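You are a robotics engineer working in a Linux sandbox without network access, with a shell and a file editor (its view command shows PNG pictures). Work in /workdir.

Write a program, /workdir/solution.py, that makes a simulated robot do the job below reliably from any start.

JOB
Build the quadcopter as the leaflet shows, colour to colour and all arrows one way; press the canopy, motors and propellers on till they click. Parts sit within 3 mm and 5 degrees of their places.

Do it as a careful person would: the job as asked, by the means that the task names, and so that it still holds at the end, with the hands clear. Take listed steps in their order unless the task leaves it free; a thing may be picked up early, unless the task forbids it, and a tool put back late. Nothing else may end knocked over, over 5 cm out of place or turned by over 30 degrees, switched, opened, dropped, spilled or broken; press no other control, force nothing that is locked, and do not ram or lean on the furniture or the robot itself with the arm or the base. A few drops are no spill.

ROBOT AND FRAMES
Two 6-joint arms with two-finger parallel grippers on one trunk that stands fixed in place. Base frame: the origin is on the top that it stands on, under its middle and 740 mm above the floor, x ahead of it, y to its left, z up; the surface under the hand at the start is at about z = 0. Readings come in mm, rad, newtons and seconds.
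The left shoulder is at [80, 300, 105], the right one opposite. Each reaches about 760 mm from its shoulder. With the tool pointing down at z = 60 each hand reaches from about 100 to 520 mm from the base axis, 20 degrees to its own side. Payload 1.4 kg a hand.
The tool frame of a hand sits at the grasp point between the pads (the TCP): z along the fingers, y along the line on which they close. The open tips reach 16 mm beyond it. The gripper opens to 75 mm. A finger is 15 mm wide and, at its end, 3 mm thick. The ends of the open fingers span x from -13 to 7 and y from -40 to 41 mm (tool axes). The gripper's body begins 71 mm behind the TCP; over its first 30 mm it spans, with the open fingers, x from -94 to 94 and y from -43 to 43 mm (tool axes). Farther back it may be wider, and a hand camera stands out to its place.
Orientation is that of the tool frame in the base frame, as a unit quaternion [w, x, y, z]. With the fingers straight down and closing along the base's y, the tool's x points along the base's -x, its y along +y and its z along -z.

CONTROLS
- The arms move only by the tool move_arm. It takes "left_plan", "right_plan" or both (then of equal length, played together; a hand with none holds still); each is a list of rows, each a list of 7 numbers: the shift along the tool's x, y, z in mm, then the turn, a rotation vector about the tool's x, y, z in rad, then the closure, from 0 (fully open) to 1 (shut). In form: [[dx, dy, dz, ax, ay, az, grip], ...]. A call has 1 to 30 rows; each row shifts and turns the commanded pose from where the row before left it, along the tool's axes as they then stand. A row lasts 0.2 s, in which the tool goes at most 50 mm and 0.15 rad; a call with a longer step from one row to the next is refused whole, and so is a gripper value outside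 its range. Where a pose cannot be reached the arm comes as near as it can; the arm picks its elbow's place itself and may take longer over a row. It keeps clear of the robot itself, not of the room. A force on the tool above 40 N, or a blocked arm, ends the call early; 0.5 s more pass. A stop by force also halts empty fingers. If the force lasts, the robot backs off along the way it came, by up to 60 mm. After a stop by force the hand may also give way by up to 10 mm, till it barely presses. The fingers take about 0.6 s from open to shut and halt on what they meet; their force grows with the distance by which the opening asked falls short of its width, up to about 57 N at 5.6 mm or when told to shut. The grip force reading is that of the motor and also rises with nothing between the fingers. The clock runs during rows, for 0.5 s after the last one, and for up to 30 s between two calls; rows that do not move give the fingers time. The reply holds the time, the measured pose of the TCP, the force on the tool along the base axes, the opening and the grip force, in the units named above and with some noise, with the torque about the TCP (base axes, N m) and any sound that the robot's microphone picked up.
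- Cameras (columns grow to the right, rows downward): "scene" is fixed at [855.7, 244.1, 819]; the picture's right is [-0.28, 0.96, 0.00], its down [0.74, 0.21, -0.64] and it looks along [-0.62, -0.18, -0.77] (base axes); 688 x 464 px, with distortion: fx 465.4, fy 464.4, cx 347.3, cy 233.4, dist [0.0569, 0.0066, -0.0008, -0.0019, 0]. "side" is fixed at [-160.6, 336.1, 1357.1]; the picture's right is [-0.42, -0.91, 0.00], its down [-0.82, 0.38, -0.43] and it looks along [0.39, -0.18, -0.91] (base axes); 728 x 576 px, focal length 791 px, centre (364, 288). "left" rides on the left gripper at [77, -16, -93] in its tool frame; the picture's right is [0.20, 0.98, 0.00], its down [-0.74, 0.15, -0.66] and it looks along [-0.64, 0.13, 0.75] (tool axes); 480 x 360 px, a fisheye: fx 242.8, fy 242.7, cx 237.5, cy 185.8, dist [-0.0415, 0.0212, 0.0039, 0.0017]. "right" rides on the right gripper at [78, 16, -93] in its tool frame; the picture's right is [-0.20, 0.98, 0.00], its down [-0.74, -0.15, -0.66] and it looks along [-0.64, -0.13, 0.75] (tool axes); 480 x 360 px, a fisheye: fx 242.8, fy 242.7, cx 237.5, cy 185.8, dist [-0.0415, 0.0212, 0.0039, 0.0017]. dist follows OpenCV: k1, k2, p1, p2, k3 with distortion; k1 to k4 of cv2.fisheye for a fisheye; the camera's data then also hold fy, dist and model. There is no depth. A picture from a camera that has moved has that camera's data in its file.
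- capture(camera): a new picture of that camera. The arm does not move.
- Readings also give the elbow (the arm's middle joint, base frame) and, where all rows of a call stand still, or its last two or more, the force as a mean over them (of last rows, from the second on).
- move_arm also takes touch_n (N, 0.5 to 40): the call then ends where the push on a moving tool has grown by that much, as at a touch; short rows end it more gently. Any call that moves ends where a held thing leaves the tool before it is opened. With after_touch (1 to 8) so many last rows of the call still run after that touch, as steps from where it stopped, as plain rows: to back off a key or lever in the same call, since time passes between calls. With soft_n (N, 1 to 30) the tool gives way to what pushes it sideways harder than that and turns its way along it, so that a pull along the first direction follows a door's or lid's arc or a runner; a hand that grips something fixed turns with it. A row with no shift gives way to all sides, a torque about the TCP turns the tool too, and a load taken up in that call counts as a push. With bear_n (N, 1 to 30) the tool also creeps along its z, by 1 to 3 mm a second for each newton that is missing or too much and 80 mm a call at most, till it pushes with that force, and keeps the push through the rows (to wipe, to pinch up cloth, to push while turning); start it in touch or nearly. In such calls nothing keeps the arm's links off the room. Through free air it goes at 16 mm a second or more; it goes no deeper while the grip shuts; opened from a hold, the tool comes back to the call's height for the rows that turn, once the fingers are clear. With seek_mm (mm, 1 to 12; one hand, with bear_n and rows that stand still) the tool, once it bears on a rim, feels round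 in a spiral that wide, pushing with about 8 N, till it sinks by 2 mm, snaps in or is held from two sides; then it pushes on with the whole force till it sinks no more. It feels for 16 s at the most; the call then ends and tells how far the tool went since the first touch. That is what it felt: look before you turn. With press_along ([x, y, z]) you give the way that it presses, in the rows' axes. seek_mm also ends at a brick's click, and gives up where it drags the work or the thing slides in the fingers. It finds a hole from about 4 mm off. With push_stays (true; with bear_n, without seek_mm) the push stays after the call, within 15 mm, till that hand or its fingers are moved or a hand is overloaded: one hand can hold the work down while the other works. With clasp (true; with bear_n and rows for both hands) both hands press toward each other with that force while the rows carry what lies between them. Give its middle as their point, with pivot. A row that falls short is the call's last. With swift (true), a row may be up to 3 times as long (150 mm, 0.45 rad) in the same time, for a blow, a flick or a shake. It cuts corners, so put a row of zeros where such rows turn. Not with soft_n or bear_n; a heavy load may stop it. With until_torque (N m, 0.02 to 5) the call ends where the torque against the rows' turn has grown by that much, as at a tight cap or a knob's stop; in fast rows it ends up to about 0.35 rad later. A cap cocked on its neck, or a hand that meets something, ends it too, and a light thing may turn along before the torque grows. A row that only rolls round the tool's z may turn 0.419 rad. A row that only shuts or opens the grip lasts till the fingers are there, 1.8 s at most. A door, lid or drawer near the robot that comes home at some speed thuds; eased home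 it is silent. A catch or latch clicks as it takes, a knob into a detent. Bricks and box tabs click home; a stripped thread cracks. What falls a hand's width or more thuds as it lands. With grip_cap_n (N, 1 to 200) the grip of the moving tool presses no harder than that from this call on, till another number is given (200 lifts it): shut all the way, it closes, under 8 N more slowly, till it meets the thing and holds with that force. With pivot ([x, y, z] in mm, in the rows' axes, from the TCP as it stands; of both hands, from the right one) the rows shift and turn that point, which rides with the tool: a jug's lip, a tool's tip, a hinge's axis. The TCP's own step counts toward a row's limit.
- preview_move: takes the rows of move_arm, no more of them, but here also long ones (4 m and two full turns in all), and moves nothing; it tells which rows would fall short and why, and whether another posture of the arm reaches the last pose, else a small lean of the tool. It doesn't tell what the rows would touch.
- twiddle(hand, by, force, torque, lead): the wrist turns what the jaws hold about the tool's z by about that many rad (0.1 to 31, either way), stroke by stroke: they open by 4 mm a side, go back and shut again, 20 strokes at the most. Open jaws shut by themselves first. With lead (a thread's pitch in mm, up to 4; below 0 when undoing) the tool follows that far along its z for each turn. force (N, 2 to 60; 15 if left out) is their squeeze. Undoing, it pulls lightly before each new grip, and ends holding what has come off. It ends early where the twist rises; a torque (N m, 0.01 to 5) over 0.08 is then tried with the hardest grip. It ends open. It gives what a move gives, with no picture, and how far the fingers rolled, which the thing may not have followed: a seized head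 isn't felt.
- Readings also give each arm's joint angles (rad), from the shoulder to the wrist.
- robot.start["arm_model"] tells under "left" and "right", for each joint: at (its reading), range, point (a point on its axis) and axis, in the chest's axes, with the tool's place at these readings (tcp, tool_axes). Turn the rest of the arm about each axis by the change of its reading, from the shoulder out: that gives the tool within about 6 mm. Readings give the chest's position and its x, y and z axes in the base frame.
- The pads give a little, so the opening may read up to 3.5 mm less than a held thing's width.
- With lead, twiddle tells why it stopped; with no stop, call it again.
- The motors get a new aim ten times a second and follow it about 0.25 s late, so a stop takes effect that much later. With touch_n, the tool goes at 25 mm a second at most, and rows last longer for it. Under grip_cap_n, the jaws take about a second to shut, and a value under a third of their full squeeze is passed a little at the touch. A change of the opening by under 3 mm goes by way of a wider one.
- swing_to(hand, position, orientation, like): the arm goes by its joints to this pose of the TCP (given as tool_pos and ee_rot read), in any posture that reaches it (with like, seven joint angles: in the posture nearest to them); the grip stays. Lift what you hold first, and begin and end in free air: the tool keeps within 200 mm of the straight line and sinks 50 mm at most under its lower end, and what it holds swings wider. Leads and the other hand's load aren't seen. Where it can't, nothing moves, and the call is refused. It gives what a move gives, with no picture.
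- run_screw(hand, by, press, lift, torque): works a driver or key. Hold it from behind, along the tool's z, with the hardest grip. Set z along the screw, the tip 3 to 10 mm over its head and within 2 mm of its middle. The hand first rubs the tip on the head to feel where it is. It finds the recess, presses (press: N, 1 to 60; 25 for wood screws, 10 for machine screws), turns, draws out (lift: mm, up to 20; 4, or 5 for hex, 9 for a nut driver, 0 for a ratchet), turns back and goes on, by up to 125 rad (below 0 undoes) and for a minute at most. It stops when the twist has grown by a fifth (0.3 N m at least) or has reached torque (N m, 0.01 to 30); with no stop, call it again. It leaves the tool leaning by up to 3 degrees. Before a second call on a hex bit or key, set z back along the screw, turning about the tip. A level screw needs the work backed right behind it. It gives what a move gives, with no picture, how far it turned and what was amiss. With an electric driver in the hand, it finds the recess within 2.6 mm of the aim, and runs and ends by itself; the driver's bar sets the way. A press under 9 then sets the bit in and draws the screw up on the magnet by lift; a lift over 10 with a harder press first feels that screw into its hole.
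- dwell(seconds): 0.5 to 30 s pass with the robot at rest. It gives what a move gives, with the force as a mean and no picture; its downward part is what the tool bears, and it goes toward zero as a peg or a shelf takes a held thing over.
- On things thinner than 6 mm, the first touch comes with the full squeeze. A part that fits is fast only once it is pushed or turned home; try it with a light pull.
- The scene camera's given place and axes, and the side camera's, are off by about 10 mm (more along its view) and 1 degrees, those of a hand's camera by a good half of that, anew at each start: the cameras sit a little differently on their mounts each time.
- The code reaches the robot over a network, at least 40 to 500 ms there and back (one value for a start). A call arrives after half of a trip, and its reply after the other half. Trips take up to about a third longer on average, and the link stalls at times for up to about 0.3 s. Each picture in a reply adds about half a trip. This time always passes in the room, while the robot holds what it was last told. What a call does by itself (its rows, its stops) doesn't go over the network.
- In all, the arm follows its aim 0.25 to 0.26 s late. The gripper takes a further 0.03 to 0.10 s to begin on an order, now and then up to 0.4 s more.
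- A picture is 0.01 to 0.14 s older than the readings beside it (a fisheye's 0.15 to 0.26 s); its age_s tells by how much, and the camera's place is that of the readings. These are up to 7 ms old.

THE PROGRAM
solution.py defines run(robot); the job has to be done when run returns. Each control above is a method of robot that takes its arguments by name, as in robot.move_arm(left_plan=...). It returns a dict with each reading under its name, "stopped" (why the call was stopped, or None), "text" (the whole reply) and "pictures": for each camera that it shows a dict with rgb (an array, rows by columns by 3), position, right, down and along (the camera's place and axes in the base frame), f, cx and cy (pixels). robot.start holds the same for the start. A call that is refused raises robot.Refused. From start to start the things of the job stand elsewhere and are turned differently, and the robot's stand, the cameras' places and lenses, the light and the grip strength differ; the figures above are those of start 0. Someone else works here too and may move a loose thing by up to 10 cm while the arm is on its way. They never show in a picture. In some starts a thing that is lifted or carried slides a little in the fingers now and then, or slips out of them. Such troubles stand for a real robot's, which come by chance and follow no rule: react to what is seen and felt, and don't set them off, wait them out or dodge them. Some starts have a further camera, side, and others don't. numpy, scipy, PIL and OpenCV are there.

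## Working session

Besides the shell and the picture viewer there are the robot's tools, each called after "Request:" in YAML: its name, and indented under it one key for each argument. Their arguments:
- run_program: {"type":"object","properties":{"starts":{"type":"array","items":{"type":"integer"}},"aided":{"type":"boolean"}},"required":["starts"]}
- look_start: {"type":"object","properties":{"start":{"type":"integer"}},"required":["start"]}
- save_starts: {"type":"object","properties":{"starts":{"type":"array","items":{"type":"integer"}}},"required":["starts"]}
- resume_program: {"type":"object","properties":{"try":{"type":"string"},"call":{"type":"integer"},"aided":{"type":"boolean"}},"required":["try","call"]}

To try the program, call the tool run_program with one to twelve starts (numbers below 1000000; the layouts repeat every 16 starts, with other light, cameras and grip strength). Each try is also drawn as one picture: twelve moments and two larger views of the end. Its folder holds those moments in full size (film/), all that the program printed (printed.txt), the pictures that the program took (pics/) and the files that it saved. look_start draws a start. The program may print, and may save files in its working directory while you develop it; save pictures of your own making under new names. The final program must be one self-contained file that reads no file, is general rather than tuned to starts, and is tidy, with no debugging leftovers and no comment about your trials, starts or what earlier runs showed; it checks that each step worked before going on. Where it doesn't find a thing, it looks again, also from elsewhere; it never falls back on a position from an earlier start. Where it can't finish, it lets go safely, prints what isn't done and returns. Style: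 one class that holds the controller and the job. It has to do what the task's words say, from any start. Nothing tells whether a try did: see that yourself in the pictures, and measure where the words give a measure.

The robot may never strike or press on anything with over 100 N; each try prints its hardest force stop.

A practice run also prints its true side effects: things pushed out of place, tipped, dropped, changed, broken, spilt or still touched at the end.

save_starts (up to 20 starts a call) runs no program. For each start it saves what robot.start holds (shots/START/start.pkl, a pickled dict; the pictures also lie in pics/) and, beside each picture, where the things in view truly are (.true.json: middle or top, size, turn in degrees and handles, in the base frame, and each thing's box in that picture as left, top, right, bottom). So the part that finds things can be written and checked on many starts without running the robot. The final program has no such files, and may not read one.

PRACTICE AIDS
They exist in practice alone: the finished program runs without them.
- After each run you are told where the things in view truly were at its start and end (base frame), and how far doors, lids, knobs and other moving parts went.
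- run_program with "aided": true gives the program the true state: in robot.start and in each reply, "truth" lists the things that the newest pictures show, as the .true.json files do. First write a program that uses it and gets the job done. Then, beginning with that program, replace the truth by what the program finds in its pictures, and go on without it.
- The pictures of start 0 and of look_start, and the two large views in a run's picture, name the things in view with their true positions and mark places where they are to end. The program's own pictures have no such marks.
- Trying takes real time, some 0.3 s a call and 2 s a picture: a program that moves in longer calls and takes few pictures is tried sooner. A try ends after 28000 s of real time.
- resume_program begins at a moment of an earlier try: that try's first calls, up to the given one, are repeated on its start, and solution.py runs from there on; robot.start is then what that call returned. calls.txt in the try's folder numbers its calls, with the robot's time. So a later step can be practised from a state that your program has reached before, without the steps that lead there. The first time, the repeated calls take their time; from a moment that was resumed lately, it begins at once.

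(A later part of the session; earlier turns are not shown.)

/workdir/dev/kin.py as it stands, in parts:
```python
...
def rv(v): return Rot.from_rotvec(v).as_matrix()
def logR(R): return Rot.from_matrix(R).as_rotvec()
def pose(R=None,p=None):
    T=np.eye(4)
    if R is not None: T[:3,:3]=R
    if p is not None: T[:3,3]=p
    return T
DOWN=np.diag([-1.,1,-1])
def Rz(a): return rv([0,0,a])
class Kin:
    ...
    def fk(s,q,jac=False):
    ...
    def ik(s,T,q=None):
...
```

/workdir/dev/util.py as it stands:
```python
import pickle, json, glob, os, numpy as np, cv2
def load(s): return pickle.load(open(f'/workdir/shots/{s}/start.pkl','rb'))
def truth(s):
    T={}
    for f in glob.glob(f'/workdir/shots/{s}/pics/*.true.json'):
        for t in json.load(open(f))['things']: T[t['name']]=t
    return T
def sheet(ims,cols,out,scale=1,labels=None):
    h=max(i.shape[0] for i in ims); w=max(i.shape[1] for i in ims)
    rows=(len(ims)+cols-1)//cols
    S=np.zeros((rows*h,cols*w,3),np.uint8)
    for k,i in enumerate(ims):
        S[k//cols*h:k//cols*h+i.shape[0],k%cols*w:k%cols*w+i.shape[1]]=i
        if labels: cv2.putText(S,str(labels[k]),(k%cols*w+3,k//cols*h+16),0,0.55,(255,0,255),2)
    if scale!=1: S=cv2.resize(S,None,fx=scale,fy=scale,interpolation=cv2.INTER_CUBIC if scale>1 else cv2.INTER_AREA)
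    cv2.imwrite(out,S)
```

View /workdir/runs/002_start8/film.png

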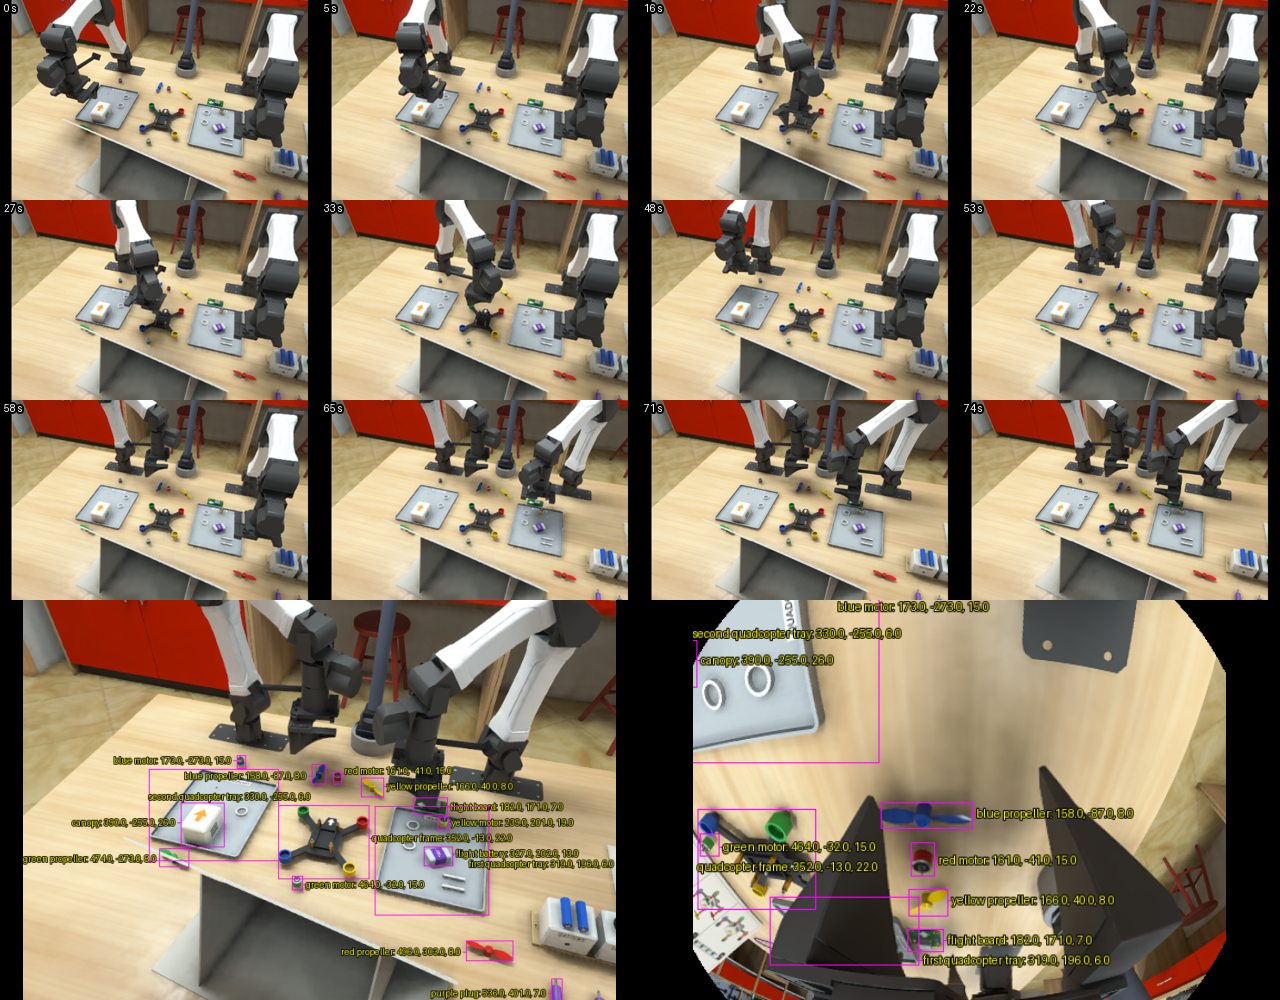

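```bash
cd /workdir/dev; python3 -c "
from util import *
p='../runs/002_start8/pics/'
sheet([cv2.imread(p+f'{k:03d}_right.png')[::-1,::-1] for k in (8,11,13,16)],2,'../v/a.png',1.7)
sheet([cv2.imread(p+k+'.png') for k in ('023_right','028_right','031_right','038_right','050_right','052_left','056_left','058_left','033_right')],3,'../v/b.png',1.3)
"
```

```text
(no output)
```

View /workdir/v/a.png

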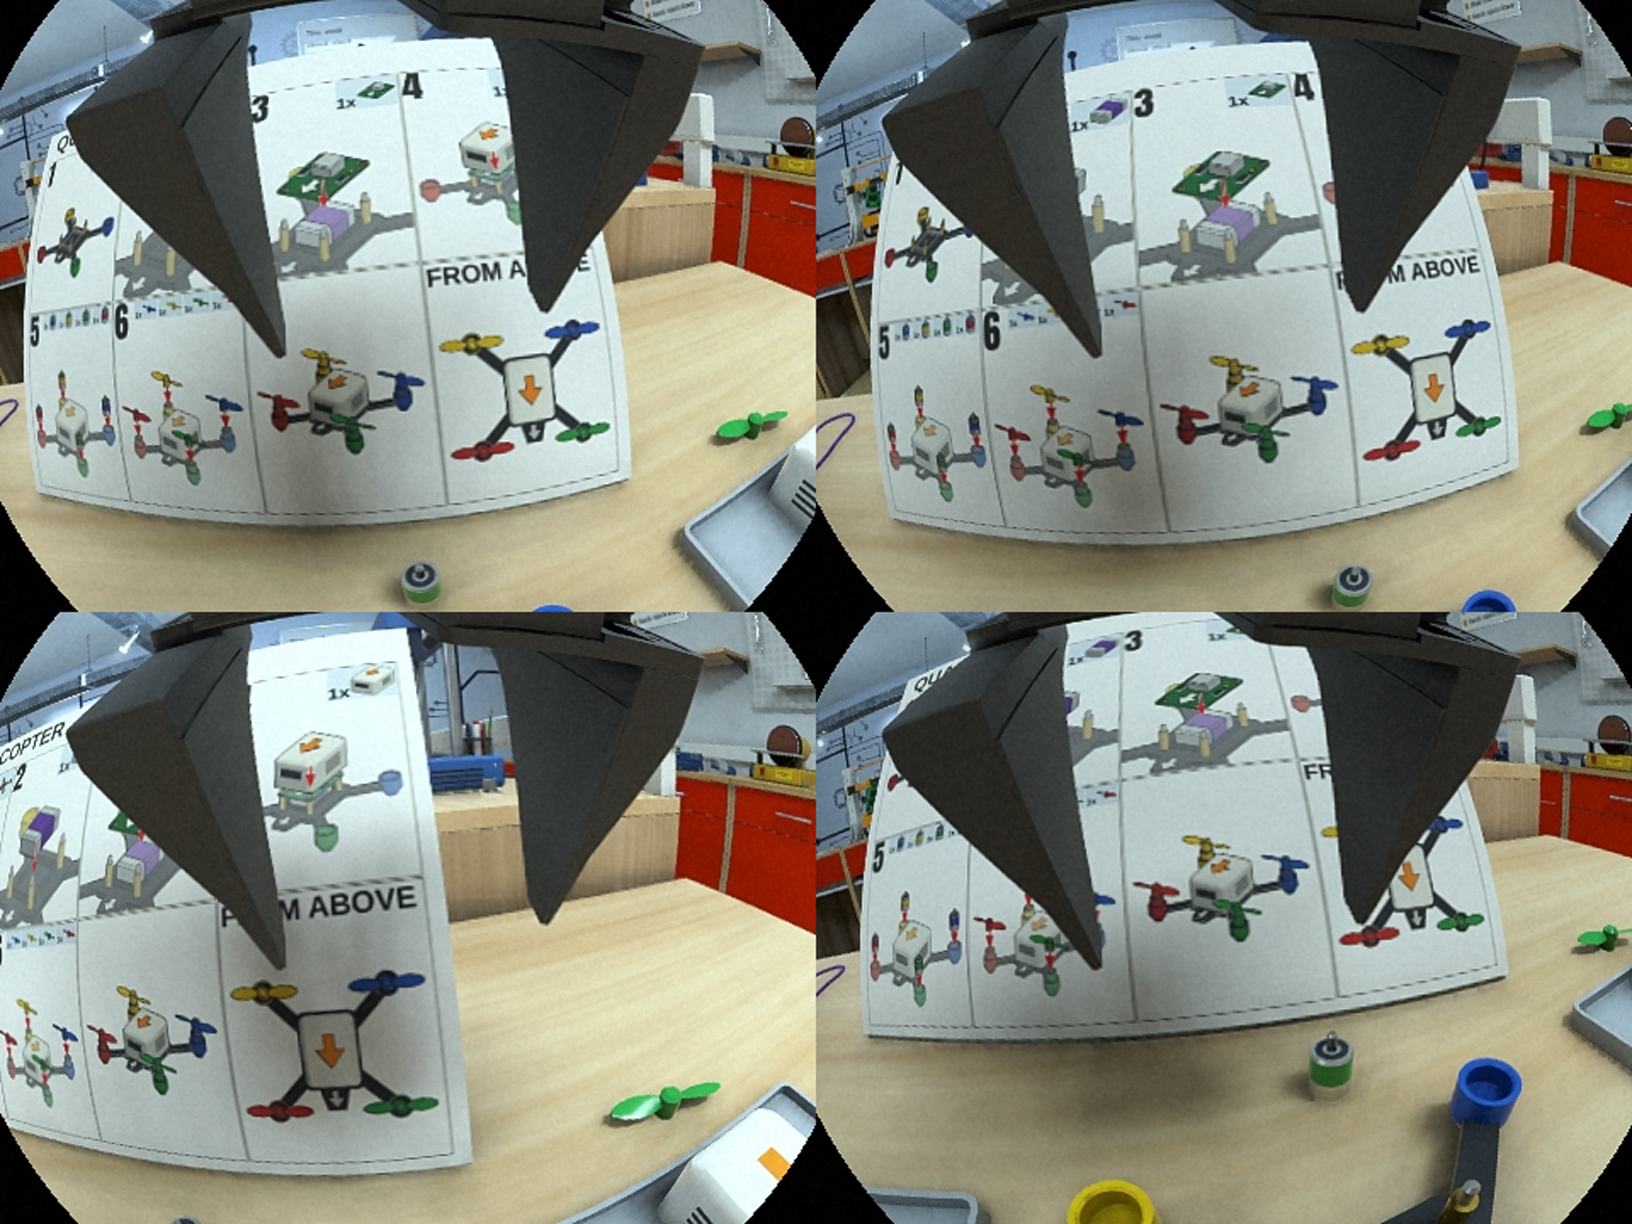

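View /workdir/v/b.png

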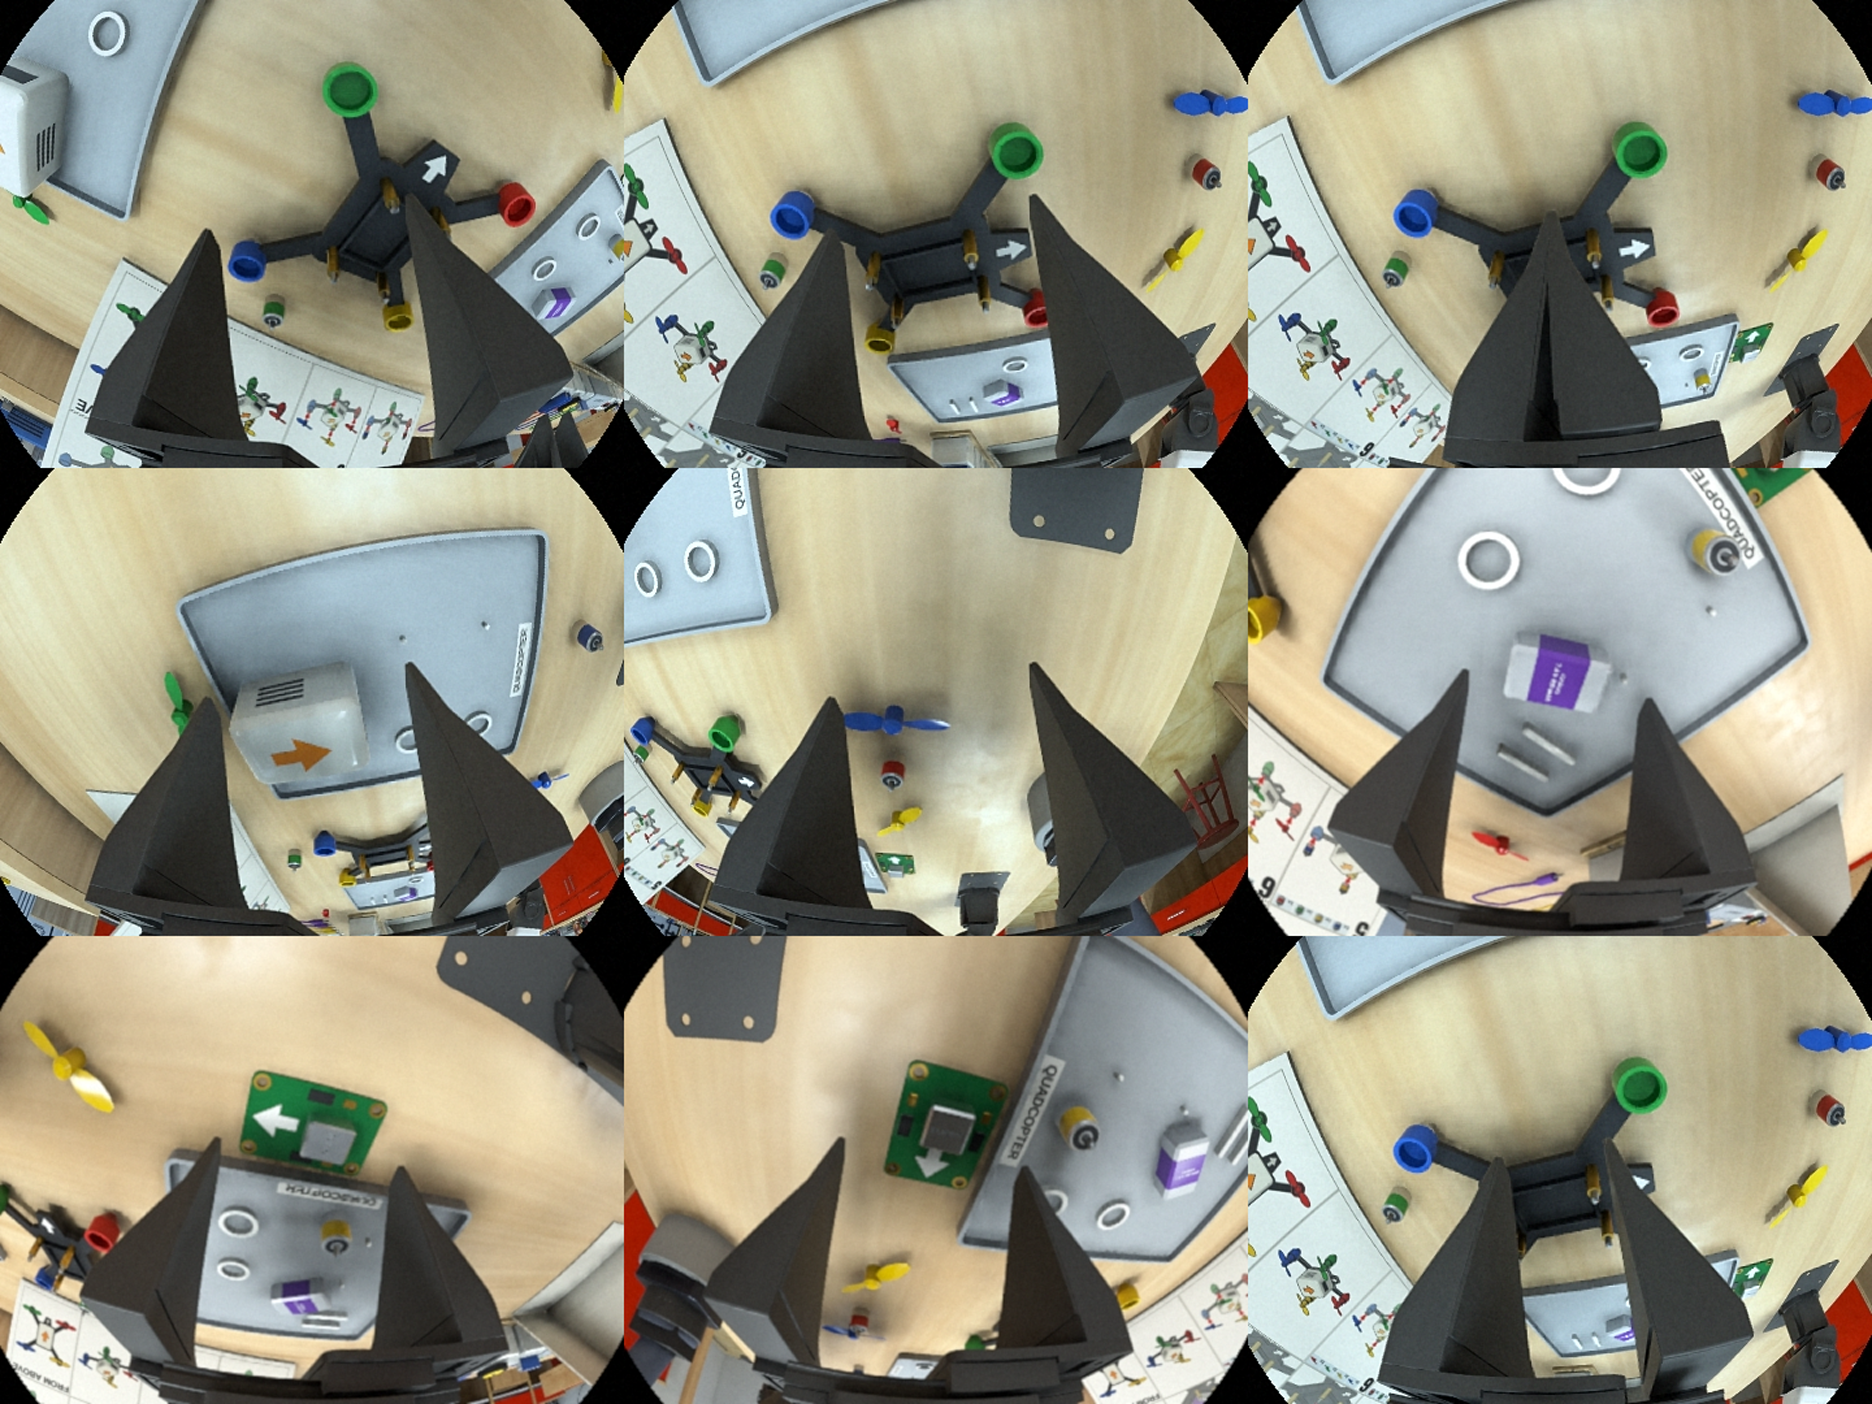

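```bash
cd /workdir/dev; df -h /workdir | tail -1; python3 -c "import matplotlib; print('mpl')"; python3 -c "import numba"; python3 -c "import torch"; which gcc; cat > ex.py <<'E'
import time,os,pickle
np.set_printoptions(precision=2,suppress=True,linewidth=200)
def meas(r,h): return pose(Rot.from_quat(np.roll(r[h+'_ee_rot'],-1)).as_matrix(),r[h+'_tool_pos'])
def P(x,y,z,yaw=0,lean=0,side=0): return pose(Rz(np.radians(yaw))@rv([0,-np.radians(lean),0])@rv([np.radians(side),0,0])@DOWN,[x,y,z])
class Ex:
    def __init__(s,robot):
        s.robot=robot; s.r=robot.start; s.log=[]
        s.K={h:Kin(robot.start['arm_model'][h],np.array([0,0,105.])) for h in ('left','right')}
        s.cmd={h:s.K[h].T0.copy() for h in s.K}; s.g={h:0 for h in s.K}
    def rows(s,h,T,step=40):
        A=s.cmd[h]; d=T[:3,3]-A[:3,3]; w=logR(A[:3,:3].T@T[:3,:3])
        n=int(max(1,np.ceil(np.linalg.norm(d)/step),np.ceil(np.linalg.norm(w)/.14)))
        return [list((A[:3,:3]@rv(w*i/n)).T@d/n)+list(w/n)+[s.g[h]] for i in range(n)]
    def ok(s,h,T):
        K=s.K[h]; q,e=K.ik(T); return e<.1 and np.minimum(q-K.rng[:,0],K.rng[:,1]-q).min()>.03
    def go(s,h,T,g=None,show=False,check=True,step=40,**k):
        if g is not None: s.g[h]=g
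        rows=s.rows(h,T,step)
        if check:
            if not s.ok(h,T): print('no ik',T[:3,3]); return None
            p=s.robot.preview_move(**{h+'_plan':rows})
            if 'short' in p['text'] and 'row ' in p['text']: print(T[:3,3],p['text']); return None
        r=s.robot.move_arm(**{h+'_plan':rows},**k); s.cmd[h]=T; s.r=r
        s.log.append(('move',h,T,r)); M=meas(r,h)
        print(h,'t',r['time_s'],'err',M[:3,3]-T[:3,3],np.degrees(logR(M[:3,:3]@T[:3,:3].T)),r[h+'_force'],r['stopped'])
        if show: print(r['text'])
        return r
    def cap(s,c,tag=''):
        r=s.robot.capture(camera=c); s.log.append(('pic',c,tag,r['pictures'][c],s.r,r.get('truth'))); return r
    def see(s,h,T,tag='',g=None):
        if s.go(h,T,g): s.cap(h,tag)
    def save(s): pickle.dump((s.robot.start,s.log),open('log.pkl','wb'))
E
cat > e2.py <<'E'
def run(robot):
    E=Ex(robot); rng=np.random.default_rng(0)
    try:
        # friction staircase
        h='right'; K=E.K[h]
        for base in (P(330,-250,100),):
            E.go(h,base); q0,_=K.ik(base)
            for a in [.01,.02,.03,.031,.032,.033,.034,.035,.03,.025,.02,.015,.01,.005,0,-.001,-.002,-.003,-.004,-.02,-.01,0,.01,.02,0,-.02,0]:
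                E.go(h,K.fk(q0+a),check=False)
            for i in range(20): E.go(h,K.fk(q0+rng.uniform(-.03,.03,6)),check=False)
        T=P(330,-250,110); r=robot.swing_to(hand=h,position=list(T[:3,3]),orientation=list(np.roll(Rot.from_matrix(T[:3,:3]).as_quat(),1))); print(r['text']); E.cmd[h]=T
        for g in (0,.25,.5,.75,1,0): E.see(h,P(330,-400,110),'fing',g)
        for h,sg in (('right',1),('left',-1)):
            E.g[h]=0
            for (dx,dy,z,yaw,lean,side) in [(0,0,110,45,0,0),(20,20,75,45,0,0),(30,0,75,0,0,0),(0,30,75,90,0,0),(-30,30,75,135,0,0),(30,-30,75,-45,0,0),(40,40,90,45,20,0),(-20,-20,130,45,25,0),(0,0,90,45,0,25),(0,0,90,45,0,-25),(0,-50,90,-60,-20,0),(-50,10,90,150,-20,0),(-50,-50,75,45,0,0),(-60,-60,45,0,0,0),(-60,-60,45,100,0,0)]:
                E.see(h,P(352+dx,-13+sg*dy,z,sg*yaw,lean,side),'frame')
            E.go(h,P(300,-sg*100,110,sg*45))
            E.go(h,P(300,-sg*250,120,0))
        h='right'
        for yaw in (0,50,100,-50,-100):
            c=np.array([390,-255])+35*np.array([np.cos(np.radians(yaw)),np.sin(np.radians(yaw))]); E.see(h,P(*c,75,yaw),'canopy')
        E.go(h,P(300,-200,100,0)); E.go(h,P(180,-80,90,30))
        for yaw,lean in ((30,0),(-20,0),(-20,25),(80,0),(130,0),(170,0),(170,25)):
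            E.see(h,P(165,-64,52,yaw,lean),'small')
        E.go(h,P(200,-100,110,80));E.go(h,P(300,-300,120,0))
        h='left'
        for yaw in (-59,-110,0,31,80): E.see(h,P(327,202,50,yaw),'battery')
        E.go(h,P(327,202,80,0)); E.go(h,P(200,171,80,0))
        for yaw in (45,0,-45,-90,-135): E.see(h,P(182,165,40,yaw),'board')
        E.go(h,P(200,171,100,-90))
        # look at the other hand
        E.go('left',P(300,70,130,-90,40),0)
        for T,g in ((P(300,-50,130,0),0),(P(300,-50,130,0),.7),(P(300,-50,130,90),.7),(P(300,-50,130,90),0),(P(300,-50,130,45),0),(P(300,-50,130,135),0)):
            if E.go('right',T,g): E.cap('left','other'); E.cap('scene','other')
    finally: E.save()
E
cat kin.py ex.py e2.py > ../solution.py
```

```text
/dev/vda        252G  1.5G   80G   2% /Traceback (most recent call last):
  File "<string>", line 1, in <module>
    import matplotlib; print('mpl')
    ^^^^^^^^^^^^^^^^^
ModuleNotFoundError: No module named 'matplotlib'
Traceback (most recent call last):
  File "<string>", line 1, in <module>
    import numba
ModuleNotFoundError: No module named 'numba'
Traceback (most recent call last):
  File "<string>", line 1, in <module>
    import torch
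ModuleNotFoundError: No module named 'torch'
which: no gcc in (/usr/local/sbin:/usr/local/bin:/usr/sbin:/usr/bin:/sbin:/bin)
```

Request:
run_program:
  starts: [8]
  aided: true

```text
start 8: the program ran to its end; ended at 297 s after 229 calls; force stops 0; side effects: none; picture: runs/003_start8/film.png
truly, at the start (base frame, mm): quadcopter frame middle [352.0, -13.0, 22.0], turned -88.0 degrees; flight battery middle [327.0, 202.0, 13.0], turned 31.0 degrees; flight board middle [182.0, 171.0, 7.0], turned -1.0 degrees; canopy middle [390.0, -255.0, 26.0], turned -90.0 degrees; red motor middle [161.0, -41.0, 15.0], turned 11.0 degrees; green motor middle [464.0, -32.0, 15.0], turned 88.0 degrees; yellow motor middle [239.0, 201.0, 19.0], turned -169.0 degrees; blue motor middle [173.0, -273.0, 15.0], turned -128.0 degrees; red propeller middle [496.0, 303.0, 8.0], turned -97.0 degrees; green propeller middle [474.0, -273.0, 8.0], turned -105.0 degrees; yellow propeller middle [166.0, 40.0, 8.0], turned 52.0 degrees; blue propeller middle [158.0, -87.0, 8.0], turned 177.0 degrees; second quadcopter tray middle [330.0, -255.0, 6.0], turned -90.0 degrees; first quadcopter tray middle [319.0, 196.0, 6.0], turned -89.0 degrees; purple plug middle [536.0, 401.0, 7.0], turned 90.0 degrees; purple plug middle [536.0, 459.0, 7.0], turned 90.0 degrees
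truly, at the end (base frame, mm): quadcopter frame middle [352.0, -13.0, 22.0], turned -88.0 degrees; flight battery middle [327.0, 202.0, 13.0], turned 31.0 degrees; flight board middle [182.0, 171.0, 7.0], turned -1.0 degrees; canopy middle [319.0, -251.0, 26.0], turned -90.0 degrees; red motor middle [161.0, -41.0, 15.0], turned 11.0 degrees; green motor middle [464.0, -32.0, 15.0], turned 88.0 degrees; yellow motor middle [239.0, 201.0, 19.0], turned -169.0 degrees; blue motor middle [173.0, -273.0, 15.0], turned -128.0 degrees; red propeller middle [496.0, 303.0, 8.0], turned -97.0 degrees; green propeller middle [474.0, -273.0, 8.0], turned -105.0 degrees; yellow propeller middle [166.0, 40.0, 8.0], turned 52.0 degrees; blue propeller middle [158.0, -87.0, 8.0], turned 177.0 degrees; first quadcopter tray middle [319.0, 196.0, 6.0], turned -89.0 degrees; second quadcopter tray middle [330.0, -255.0, 6.0], turned -90.0 degrees; quadcopter leaflet middle [618.0, 28.0, 133.0], turned -100.0 degrees; purple plug middle [536.0, 401.0, 7.0], turned 90.0 degrees
.7, -1.1] None
right t 215.5 err [ 0.4 -1.3 -0.7] [ 0.37 -0.44 -0.55] [-2.4, -7.3, -2.3] None
right t 219.2 err [ 1.   0.8 -1.8] [-0.26 -0.01 -0.93] [3.0, 5.7, 0.9] None
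right t 222.4 err [ 1.8 -0.1 -0.9] [-0.34  0.03 -0.78] [2.2, 4.9, -1.2] None
right t 225.5 err [-0.9 -2.  -1.6] [-0.02 -0.53 -0.47] [-4.8, -3.6, -2.2] None
right t 230.3 err [-2.5  0.  -2.1] [0.59 0.19 0.51] [-2.4, -3.1, -3.0] None
right t 233.8 err [-1.6  0.  -1.9] [-0.34 -0.23  0.92] [0.5, 0.3, -0.8] None
left t 237.1 err [0.2 1.6 3. ] [-0.14 -0.71  1.1 ] [-3.1, 2.8, 0.3] None
left t 240.7 err [ 0.1  1.4 -1.8] [0.24 0.45 1.04] [3.3, -2.1, 0.2] None
left t 245.9 err [ 1.3 -0.6 -0.4] [-0.11 -0.8  -0.46] [-0.1, -2.3, -0.1] None
left t 248.9 err [ 0.8  0.2 -2.5] [ 0.08  0.14 -0.62] [4.7, -2.0, -0.7] None
left t 252.5 err [-0.1 -0.2 -1.5] [ 0.28  0.38 -0.23] [5.5, -1.2, -0.5] None
left t 257.0 err [ 0.5  1.8 -1.2] [-0.11 -0.69  0.8 ] [1.5, 1.1, 0.0] None
left t 259.4 err [ 4.3 -2.  -0.6] [-0.57 -0.46  0.23] [6.3, -2.1, 3.1] None
left t 262.1 err [-0.2 -0.8  0.2] [0.1  0.66 0.03] [5.4, -3.3, 1.9] None
left t 265.5 err [-4.8  2.2 -1.5] [0.23 0.57 1.03] [-2.4, 2.8, -0.8] None
left t 269.0 err [-2.8  3.4 -1.7] [0.22 0.53 1.06] [-1.5, 2.4, -0.5] None
left t 272.4 err [ 0.3 -2.8 -0.6] [-0.24  0.08  1.13] [2.6, -3.0, -0.2] None
left t 275.9 err [ 2.9 -3.7 -0.1] [-0.63 -0.26  1.01] [1.8, -2.3, -0.1] None
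left t 279.5 err [-0.9 -0.8 -3.8] [-0.16 -0.16 -0.32] [-3.7, 1.9, -2.7] None
left t 282.1 err [-3.5  2.8 -2.4] [0.85 0.44 0.27] [0.9, -0.1, 0.7] None
right t 285.1 err [-1.1 -0.6  0.4] [ 0.69 -0.11  0.23] [-6.7, -7.8, -3.9] None
right t 288.7 err [-0.6 -0.3  0. ] [ 0.34 -0.11  0.11] [-3.9, -3.3, -2.1] None
[300. -50. 130.] right hand would fall short: row 9, 10, 11, 12 (row 9: the arm would meet the other arm; short by 0.0 mm and 0.14 rad; no clear posture reaches the last pose from here; it does with the tool turned by [0.192, 0.192, 0.0] rad about the base axes)
[300. -50. 130.] right hand would fall short: row 9, 10, 11, 12 (row 9: the arm would meet the other arm; short by 0.0 mm and 0.14 rad; no clear posture reaches the last pose from here; it does with the tool turned by [0.192, 0.192, 0.0] rad about the base axes)
right t 294.9 err [ 0.3 -2.  -0.3] [ 0.11  0.04 -0.95] [-6.8, -8.2, -4.5] None
[300. -50. 130.] right hand would fall short: row 3, 4, 5, 6, 7, 8, 9, 10, 11, 12 (row 3: the arm would meet the other arm; short by 0.0 mm and 0.14 rad; another posture of the arm reaches the last pose)
```

```bash
cd /workdir/dev; cat > a2.py <<'E'
from util import *; from kin import *
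np.set_printoptions(precision=1,suppress=True,linewidth=200)
st,log=pickle.load(open('../runs/003_start8/log.pkl','rb'))
K={h:Kin(st['arm_model'][h],np.array([0,0,105.])) for h in ('left','right')}
mv=[l for l in log if l[0]=='move']
q0=None
for l in mv[:48]:
    h=l[1]; q=np.array(l[3][h+'_joint angles'])[[0,1,3,4,5,6]]; qc,_=K[h].ik(l[2],q)
    if q0 is None: q0=qc
    print((qc-q0)*1000,(q-q0)*1000,(qc-q)*1000)
for hh in K:
    E=[];Tq=[]
    for l in mv:
        h=l[1]
        if h!=hh: continue
        q=np.array(l[3][h+'_joint angles'])[[0,1,3,4,5,6]]; qc,_=K[h].ik(l[2],q); _,J,_=K[h].fk(q,True)
        E.append(qc-q); Tq.append(J.T@np.r_[np.array(l[3][h+'_force'])/1000,l[3][h+'_wrist_torque']])
    E=np.array(E);Tq=np.array(Tq)
    for j in range(6):
        p=np.polyfit(E[:,j],Tq[:,j],1); print(hh,j,'kp %.1f off %.3f'%tuple(p),'res mrad %.2f'%(np.std(Tq[:,j]-np.polyval(p,E[:,j]))/abs(p[0])*1000),np.percentile(E[:,j],[2,25,50,75,98])*1000)
pics=[l for l in log if l[0]=='pic']
print([(i,l[1][0],l[2]) for i,l in enumerate(pics)])
E
python3 a2.py; grep -E "short|no ik" ../runs/003_start8/printed.txt | cut -c1-250
```

```text
[0. 0. 0. 0. 0. 0.] [ -2.8  16.4 -12.6  10.6  -6.7  -2.8] [  2.8 -16.4  12.6 -10.6   6.7   2.8]
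[10. 10. 10. 10. 10. 10.] [11.2 13.4  1.4  9.6  5.3  6.2] [-1.2 -3.4  8.6  0.4  4.8  3.7]
[20. 20. 20. 20. 20. 20.] [15.2 13.4 12.4 16.6  9.3  8.2] [ 4.8  6.6  7.6  3.4 10.8 11.7]
[30. 30. 30. 30. 30. 30.] [27.2 16.4 24.4 21.6 22.3 22.2] [ 2.8 13.6  5.6  8.4  7.8  7.7]
[31. 31. 31. 31. 31. 31.] [27.2 16.4 24.4 21.6 22.3 24.2] [ 3.8 14.6  6.6  9.4  8.8  6.7]
[32. 32. 32. 32. 32. 32.] [30.2 23.4 24.4 24.6 26.3 24.2] [1.8 8.6 7.6 7.4 5.8 7.7]
[33. 33. 33. 33. 33. 33.] [30.2 23.4 26.4 24.6 26.3 24.2] [2.8 9.6 6.6 8.4 6.8 8.7]
[34. 34. 34. 34. 34. 34.] [30.2 23.4 28.4 26.6 28.3 29.2] [ 3.8 10.6  5.6  7.4  5.8  4.7]
[35. 35. 35. 35. 35. 35.] [30.2 23.4 28.4 26.6 28.3 29.2] [ 4.8 11.6  6.6  8.4  6.8  5.7]
[30.  30.  30.  30.1 30.1 30. ] [27.2 25.4 28.4 24.6 24.3 27.2] [2.8 4.6 1.6 5.4 5.8 2.7]
[25.  25.  25.  25.  25.1 25. ] [27.2 25.4 28.4 26.6 26.3 27.2] [-2.2 -0.4 -3.4 -1.6 -1.2 -2.3]
[20. 20. 20. 20. 20. 20.] [25.2 23.4 28.4 23.6 24.3 27.2] [-5.2 -3.4 -8.4 -3.6 -4.2 -7.3]
[15. 15. 15. 15. 15. 15.] [20.2 25.4 22.4 23.6 21.3 24.2] [ -5.2 -10.4  -7.4  -8.6  -6.2  -9.3]
[10. 10. 10. 10. 10. 10.] [15.2 23.4 17.4 16.6 16.3 18.2] [ -5.2 -13.4  -7.4  -6.6  -6.2  -8.3]
[5. 5. 5. 5. 5. 5.] [10.2 16.4 14.4 12.6  9.3 18.2] [ -5.2 -11.4  -9.4  -7.6  -4.2 -13.3]
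[ 0. -0. -0.  0.  0. -0.] [ 6.2 11.4  7.4  9.6  5.3  8.2] [ -6.2 -11.4  -7.4  -9.6  -5.2  -8.3]
[-1. -1. -1. -1. -1. -1.] [ 6.2 11.4  5.4  9.6  5.3  6.2] [ -7.2 -12.4  -6.4 -10.6  -6.2  -7.3]
[-2. -2. -2. -2. -2. -2.] [4.2 9.4 5.4 5.6 5.3 6.2] [ -6.2 -11.4  -7.4  -7.6  -7.2  -8.3]
[-3. -3. -3. -3. -3. -3.] [4.2 9.4 5.4 5.6 5.3 6.2] [ -7.2 -12.4  -8.4  -8.6  -8.2  -9.3]
[-4. -4. -4. -4. -4. -4.] [3.2 9.4 5.4 5.6 5.3 6.2] [ -7.2 -13.4  -9.4  -9.6  -9.2 -10.3]
[-20. -20. -20. -20. -20. -20.] [-12.8  -7.6  -8.6 -10.4 -11.7 -12.8] [ -7.2 -12.4 -11.4  -9.6  -8.2  -7.3]
[-10. -10. -10. -10. -10. -10.] [-10.8  -7.6  -8.6 -10.4 -10.7 -10.8] [ 0.8 -2.4 -1.4  0.4  0.8  0.7]
[ 0. -0. -0.  0.  0. -0.] [-2.8 -7.6 -8.6 -6.4 -3.7 -7.8] [2.8 7.6 8.6 6.4 3.8 7.7]
[10. 10. 10. 10. 10. 10.] [ 8.2 -0.6  3.4  0.6  5.3  3.2] [ 1.8 10.6  6.6  9.4  4.8  6.7]
[20. 20. 20. 20. 20. 20.] [17.2  8.4 12.4 10.6 12.3 15.2] [ 2.8 11.6  7.6  9.4  7.8  4.7]
[ 0. -0. -0.  0.  0. -0.] [ 6.2  6.4 10.4  7.6  5.3  6.2] [ -6.2  -6.4 -10.4  -7.6  -5.2  -6.3]
[-20. -20. -20. -20. -20. -20.] [-14.8  -5.6  -8.6 -10.4 -11.7  -9.8] [ -5.2 -14.4 -11.4  -9.6  -8.2 -10.3]
[ 0. -0. -0.  0.  0. -0.] [-3.8 -3.6 -8.6 -3.4 -4.7 -0.8] [3.8 3.6 8.6 3.4 4.8 0.7]
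[  8.3 -13.8 -27.5 -29.   18.8  24.8] [  3.2  -5.6  -8.6 -23.4   9.3  18.2] [  5.   -8.2 -18.9  -5.6   9.6   6.5]
[  6.4  13.8   2.6  26.1  19.  -29.8] [  4.2  -2.6  -5.6  21.6  14.3 -17.8] [  2.2  16.4   8.2   4.5   4.7 -12.1]
[ 21.5 -28.   13.8 -19.4  21.8   2.5] [ 15.2 -10.6   5.4 -11.4  14.3  -2.8] [  6.3 -17.4   8.4  -8.1   7.5   5.2]
[-12.   -4.7 -28.3 -22.5  10.3   8.8] [ -5.8  -9.6 -15.6 -18.4  10.3   1.2] [ -6.2   5.  -12.7  -4.1  -0.    7.6]
[ 7.  -7.  29.8 28.9 11.2  9. ] [ 4.2 -9.6 24.4 19.6 10.3  8.2] [2.7 2.6 5.4 9.3 0.9 0.8]
[ 11.4  -6.7 -21.9  13.3   1.6 -11.4] [ 11.2  -9.6 -10.6  16.6  10.3  -3.8] [  0.2   2.9 -11.3  -3.3  -8.7  -7.7]
[ -0.8  23.4  26.   -8.5   4.3 -10.7] [ 6.2 15.4 17.4  0.6  7.3 -5.8] [-7.   8.   8.6 -9.1 -3.  -4.9]
[  5.7  -9.7  -6.5  23.4 -16.3   7.4] [ 8.2  9.4  7.4 17.6 -8.7  6.2] [ -2.5 -19.1 -13.9   5.8  -7.6   1.1]
[-24.9  19.9  17.2 -15.6  22.6 -26.5] [-19.8  11.4  10.4 -11.4  16.3 -16.8] [-5.1  8.6  6.8 -4.2  6.3 -9.7]
[ -9.8 -21.   -3.   17.8 -16.1 -26.9] [-12.8  -0.6  10.4  10.6 -10.7 -19.8] [  3.  -20.4 -13.4   7.2  -5.4  -7.1]
[ -5.7 -18.1 -24.6   4.8 -12.   10.3] [-10.8  -7.6 -13.6   5.6  -8.7   1.2] [  5.1 -10.5 -11.   -0.8  -3.3   9.1]
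[-18.   26.5  -8.1 -23.7   7.8  25.6] [-14.8  16.4 -12.6 -17.4   0.3  15.2] [-3.2 10.1  4.5 -6.3  7.5 10.4]
[-3.5 27.3 -0.  -4.5  7.3 29.7] [ -9.8  18.4  -5.6 -11.4   0.3  24.2] [6.2 8.9 5.6 6.9 7.  5.5]
[27.  -2.4 15.5 -0.1  1.8 17.1] [ 22.2   9.4  17.4 -10.4  -1.7  20.2] [  4.8 -11.8  -1.9  10.2   3.5  -3.1]
[ -5.1  14.   12.7  25.9 -23.1  13.7] [ -0.8  11.4  17.4  16.6 -18.7  20.2] [-4.3  2.7 -4.7  9.3 -4.4 -6.5]
[ 25.7  28.  -29.   21.7  28.9  27.5] [ 18.2  18.4 -13.6  16.6  21.3  20.2] [  7.5   9.6 -15.4   5.1   7.6   7.2]
[-21.   28.3  23.4  19.4  -1.2 -16.1] [-14.8  20.4  15.4  14.6   5.3  -7.8] [-6.2  8.   8.   4.7 -6.4 -8.3]
[ 18.2  25.4 -14.    2.3  -3.4  25.9] [15.2 20.4 -1.6  7.6  2.3 22.2] [  2.9   5.  -12.4  -5.3  -5.7   3.6]
[-27.5  13.9   6.9 -28.2  13.2 -29. ] [-19.8  18.4  -1.6 -20.4  10.3 -19.8] [-7.7 -4.5  8.5 -7.9  2.9 -9.3]
[ 15.5   0.8  25.7 -25.9  20.5 -25.9] [ 10.2  13.4  21.4 -18.4  12.3 -19.8] [  5.3 -12.6   4.3  -7.5   8.2  -6.2]
left 0 kp -34.7 off -0.013 res mrad 8.40 [-6.  -2.6  1.1  5.5  7.3]
left 1 kp 33.4 off 0.040 res mrad 16.29 [-17.2 -12.8  -8.6   5.8  12.8]
left 2 kp -143.0 off -0.752 res mrad 8.92 [-15.9  -8.2   2.6   4.9   9.8]
left 3 kp 31.5 off -0.532 res mrad 38.61 [-9.  -2.9 -0.1  9.9 17.3]
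left 4 kp 2.8 off -0.017 res mrad 60.13 [-11.4  -2.2  -0.2   3.8   9. ]
left 5 kp 2.7 off 0.073 res mrad 58.44 [-18.3 -10.1  -3.5   3.5   9.9]
right 0 kp -30.0 off -0.020 res mrad 7.71 [-7.2 -4.2  0.8  3.8  7.8]
right 1 kp 6.8 off 0.047 res mrad 99.12 [-19.1 -12.    2.6   9.6  18.5]
right 2 kp -127.0 off -0.488 res mrad 8.66 [-20.2 -12.   -1.    5.6   9.9]
right 3 kp 47.9 off -0.215 res mrad 22.60 [-9.9 -5.3  0.4  9.3 14.9]
right 4 kp 6.2 off 0.018 res mrad 24.24 [-10.3  -5.3  -0.2   5.8   9.9]
right 5 kp -6.0 off -0.026 res mrad 22.43 [-13.8  -8.3  -3.1   5.5  11.3]
[(0, 'r', 'fing'), (1, 'r', 'fing'), (2, 'r', 'fing'), (3, 'r', 'fing'), (4, 'r', 'fing'), (5, 'r', 'fing'), (6, 'r', 'frame'), (7, 'r', 'frame'), (8, 'r', 'frame'), (9, 'r', 'frame'), (10, 'r', 'frame'), (11, 'r', 'frame'), (12, 'r', 'frame'), (13, 'r', 'frame'), (14, 'r', 'frame'), (15, 'r', 'frame'), (16, 'l', 'frame'), (17, 'l', 'frame'), (18, 'l', 'frame'), (19, 'l', 'frame'), (20, 'l', 'frame'), (21, 'l', 'frame'), (22, 'l', 'frame'), (23, 'l', 'frame'), (24, 'r', 'canopy'), (25, 'r', 'canopy'), (26, 'r', 'canopy'), (27, 'r', 'canopy'), (28, 'r', 'canopy'), (29, 'r', 'small'), (30, 'r', 'small'), (31, 'r', 'small'), (32, 'r', 'small'), (33, 'r', 'small'), (34, 'r', 'small'), (35, 'r', 'small'), (36, 'l', 'battery'), (37, 'l', 'battery'), (38, 'l', 'battery'), (39, 'l', 'battery'), (40, 'l', 'battery'), (41, 'l', 'board'), (42, 'l', 'board'), (43, 'l', 'board'), (44, 'l', 'board'), (45, 'l', 'board'), (46, 'l', 'other'), (47, 's', 'other'), (48, 'l', 'other'), (49, 's', 'other'), (50, 'l', 'other'), (51, 's', 'other')]
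no ik [352. -13. 110.]
no ik [372.   7.  75.]
no ik [352. -13.  90.]
no ik [352. -13.  90.]
[302.  -3.  90.] right hand would fall short: row 4, 5, 6, 7, 8, 9, 10, 11, 12, 13, 14, 15, 16, 17, 18, 19 (row 4: joint 6 at its end (1 is at the shoulder); short by 2.0 mm and 0.052 rad; another posture of the arm reaches the last pose)
no ik [352. -13. 110.]
no ik [372. -33.  75.]
no ik [382. -13.  75.]
no ik [352. -43.  75.]
no ik [352. -13.  90.]
no ik [352. -13.  90.]
[302. -23.  90.] left hand would fall short: row 4, 5, 6, 7, 8, 9, 10, 11, 12, 13, 14, 15, 16, 17, 18, 19 (row 4: joint 6 at its end (1 is at the shoulder); short by 4.0 mm and 0.105 rad; another posture of the arm reaches the last pose)
[300. -50. 130.] right hand would fall short: row 9, 10, 11, 12 (row 9: the arm would meet the other arm; short by 0.0 mm and 0.14 rad; no clear posture reaches the last pose from here; it does with the tool turned by [0.192, 0.192, 0.0] rad about th
[300. -50. 130.] right hand would fall short: row 9, 10, 11, 12 (row 9: the arm would meet the other arm; short by 0.0 mm and 0.14 rad; no clear posture reaches the last pose from here; it does with the tool turned by [0.192, 0.192, 0.0] rad about th
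[300. -50. 130.] right hand would fall short: row 3, 4, 5, 6, 7, 8, 9, 10, 11, 12 (row 3: the arm would meet the other arm; short by 0.0 mm and 0.14 rad; another posture of the arm reaches the last pose)
```

```bash
cd /workdir/dev; cat >> util.py <<'E'
def project(p,X,T=None):
    if T is None: R=np.array([p['right'],p['down'],p['along']]).T; t=np.array(p['position'])
    else: R,t=T[:3,:3],T[:3,3]
    c=(np.atleast_2d(X)-t)@R
    if p.get('model')=='fisheye':
        r=np.hypot(c[:,0],c[:,1])+1e-9; th=np.arctan2(r,c[:,2]); k=p['dist']; t2=th*th
        d=th*(1+t2*(k[0]+t2*(k[1]+t2*(k[2]+t2*k[3]))))/r
        return np.c_[p['f']*c[:,0]*d+p['cx'],p['fy']*c[:,1]*d+p['cy']]
    K=np.array([[p['f'],0,p['cx']],[0,p.get('fy',p['f']),p['cy']],[0,0,1]])
    return cv2.projectPoints(c,np.zeros(3),np.zeros(3),K,np.array(p.get('dist',[0]*5),float))[0][:,0]
def crop(rgb,c,half,size):
    s=size/(2*half); M=np.array([[s,0,-(c[0]-half)*s],[0,s,-(c[1]-half)*s]])
    return cv2.warpAffine(np.ascontiguousarray(rgb[:,:,::-1]),M,(size,size),flags=cv2.INTER_CUBIC)
E
python3 -c "
from util import *
st,log=pickle.load(open('../runs/003_start8/log.pkl','rb'))
pics=[l for l in log if l[0]=='pic']
ims=[];lab=[]
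def add(i,X,half):
    p=pics[i][3]; ims.append(crop(p['rgb'],project(p,np.array(X,float))[0],half,380)[::-1,::-1]); lab.append(i)
for i in (29,30,31,32,33): add(i,[161,-41,15],40)
for i in (29,30,31,32,33): add(i,[158,-87,8],65)
for i in (41,42,43,44,45): add(i,[182,171,7],80)
for i in (36,37,38,39,40): add(i,[327,202,13],65)
sheet(ims,5,'../v/a.png',1,lab)
ims=[];lab=[]
def add(i,X,half):
    p=pics[i][3]; ims.append(crop(p['rgb'],project(p,np.array(X,float))[0],half,470)[::-1,::-1]); lab.append(i)
for i in (24,25,26,28): add(i,[t['centre'] for t in pics[i][5] if t['name']=='canopy'][0],110)
for i in (13,14,15,11): add(i,[352,-13,20],100)
for i in (46,48,50): add(i,[300,-50,150],110)
ims.append(cv2.resize(pics[3][3]['rgb'][100:,110:370,::-1],(470,470)));lab.append(3)
sheet(ims,4,'../v/b.png',1,lab)
"
```

```text
(no output)
```

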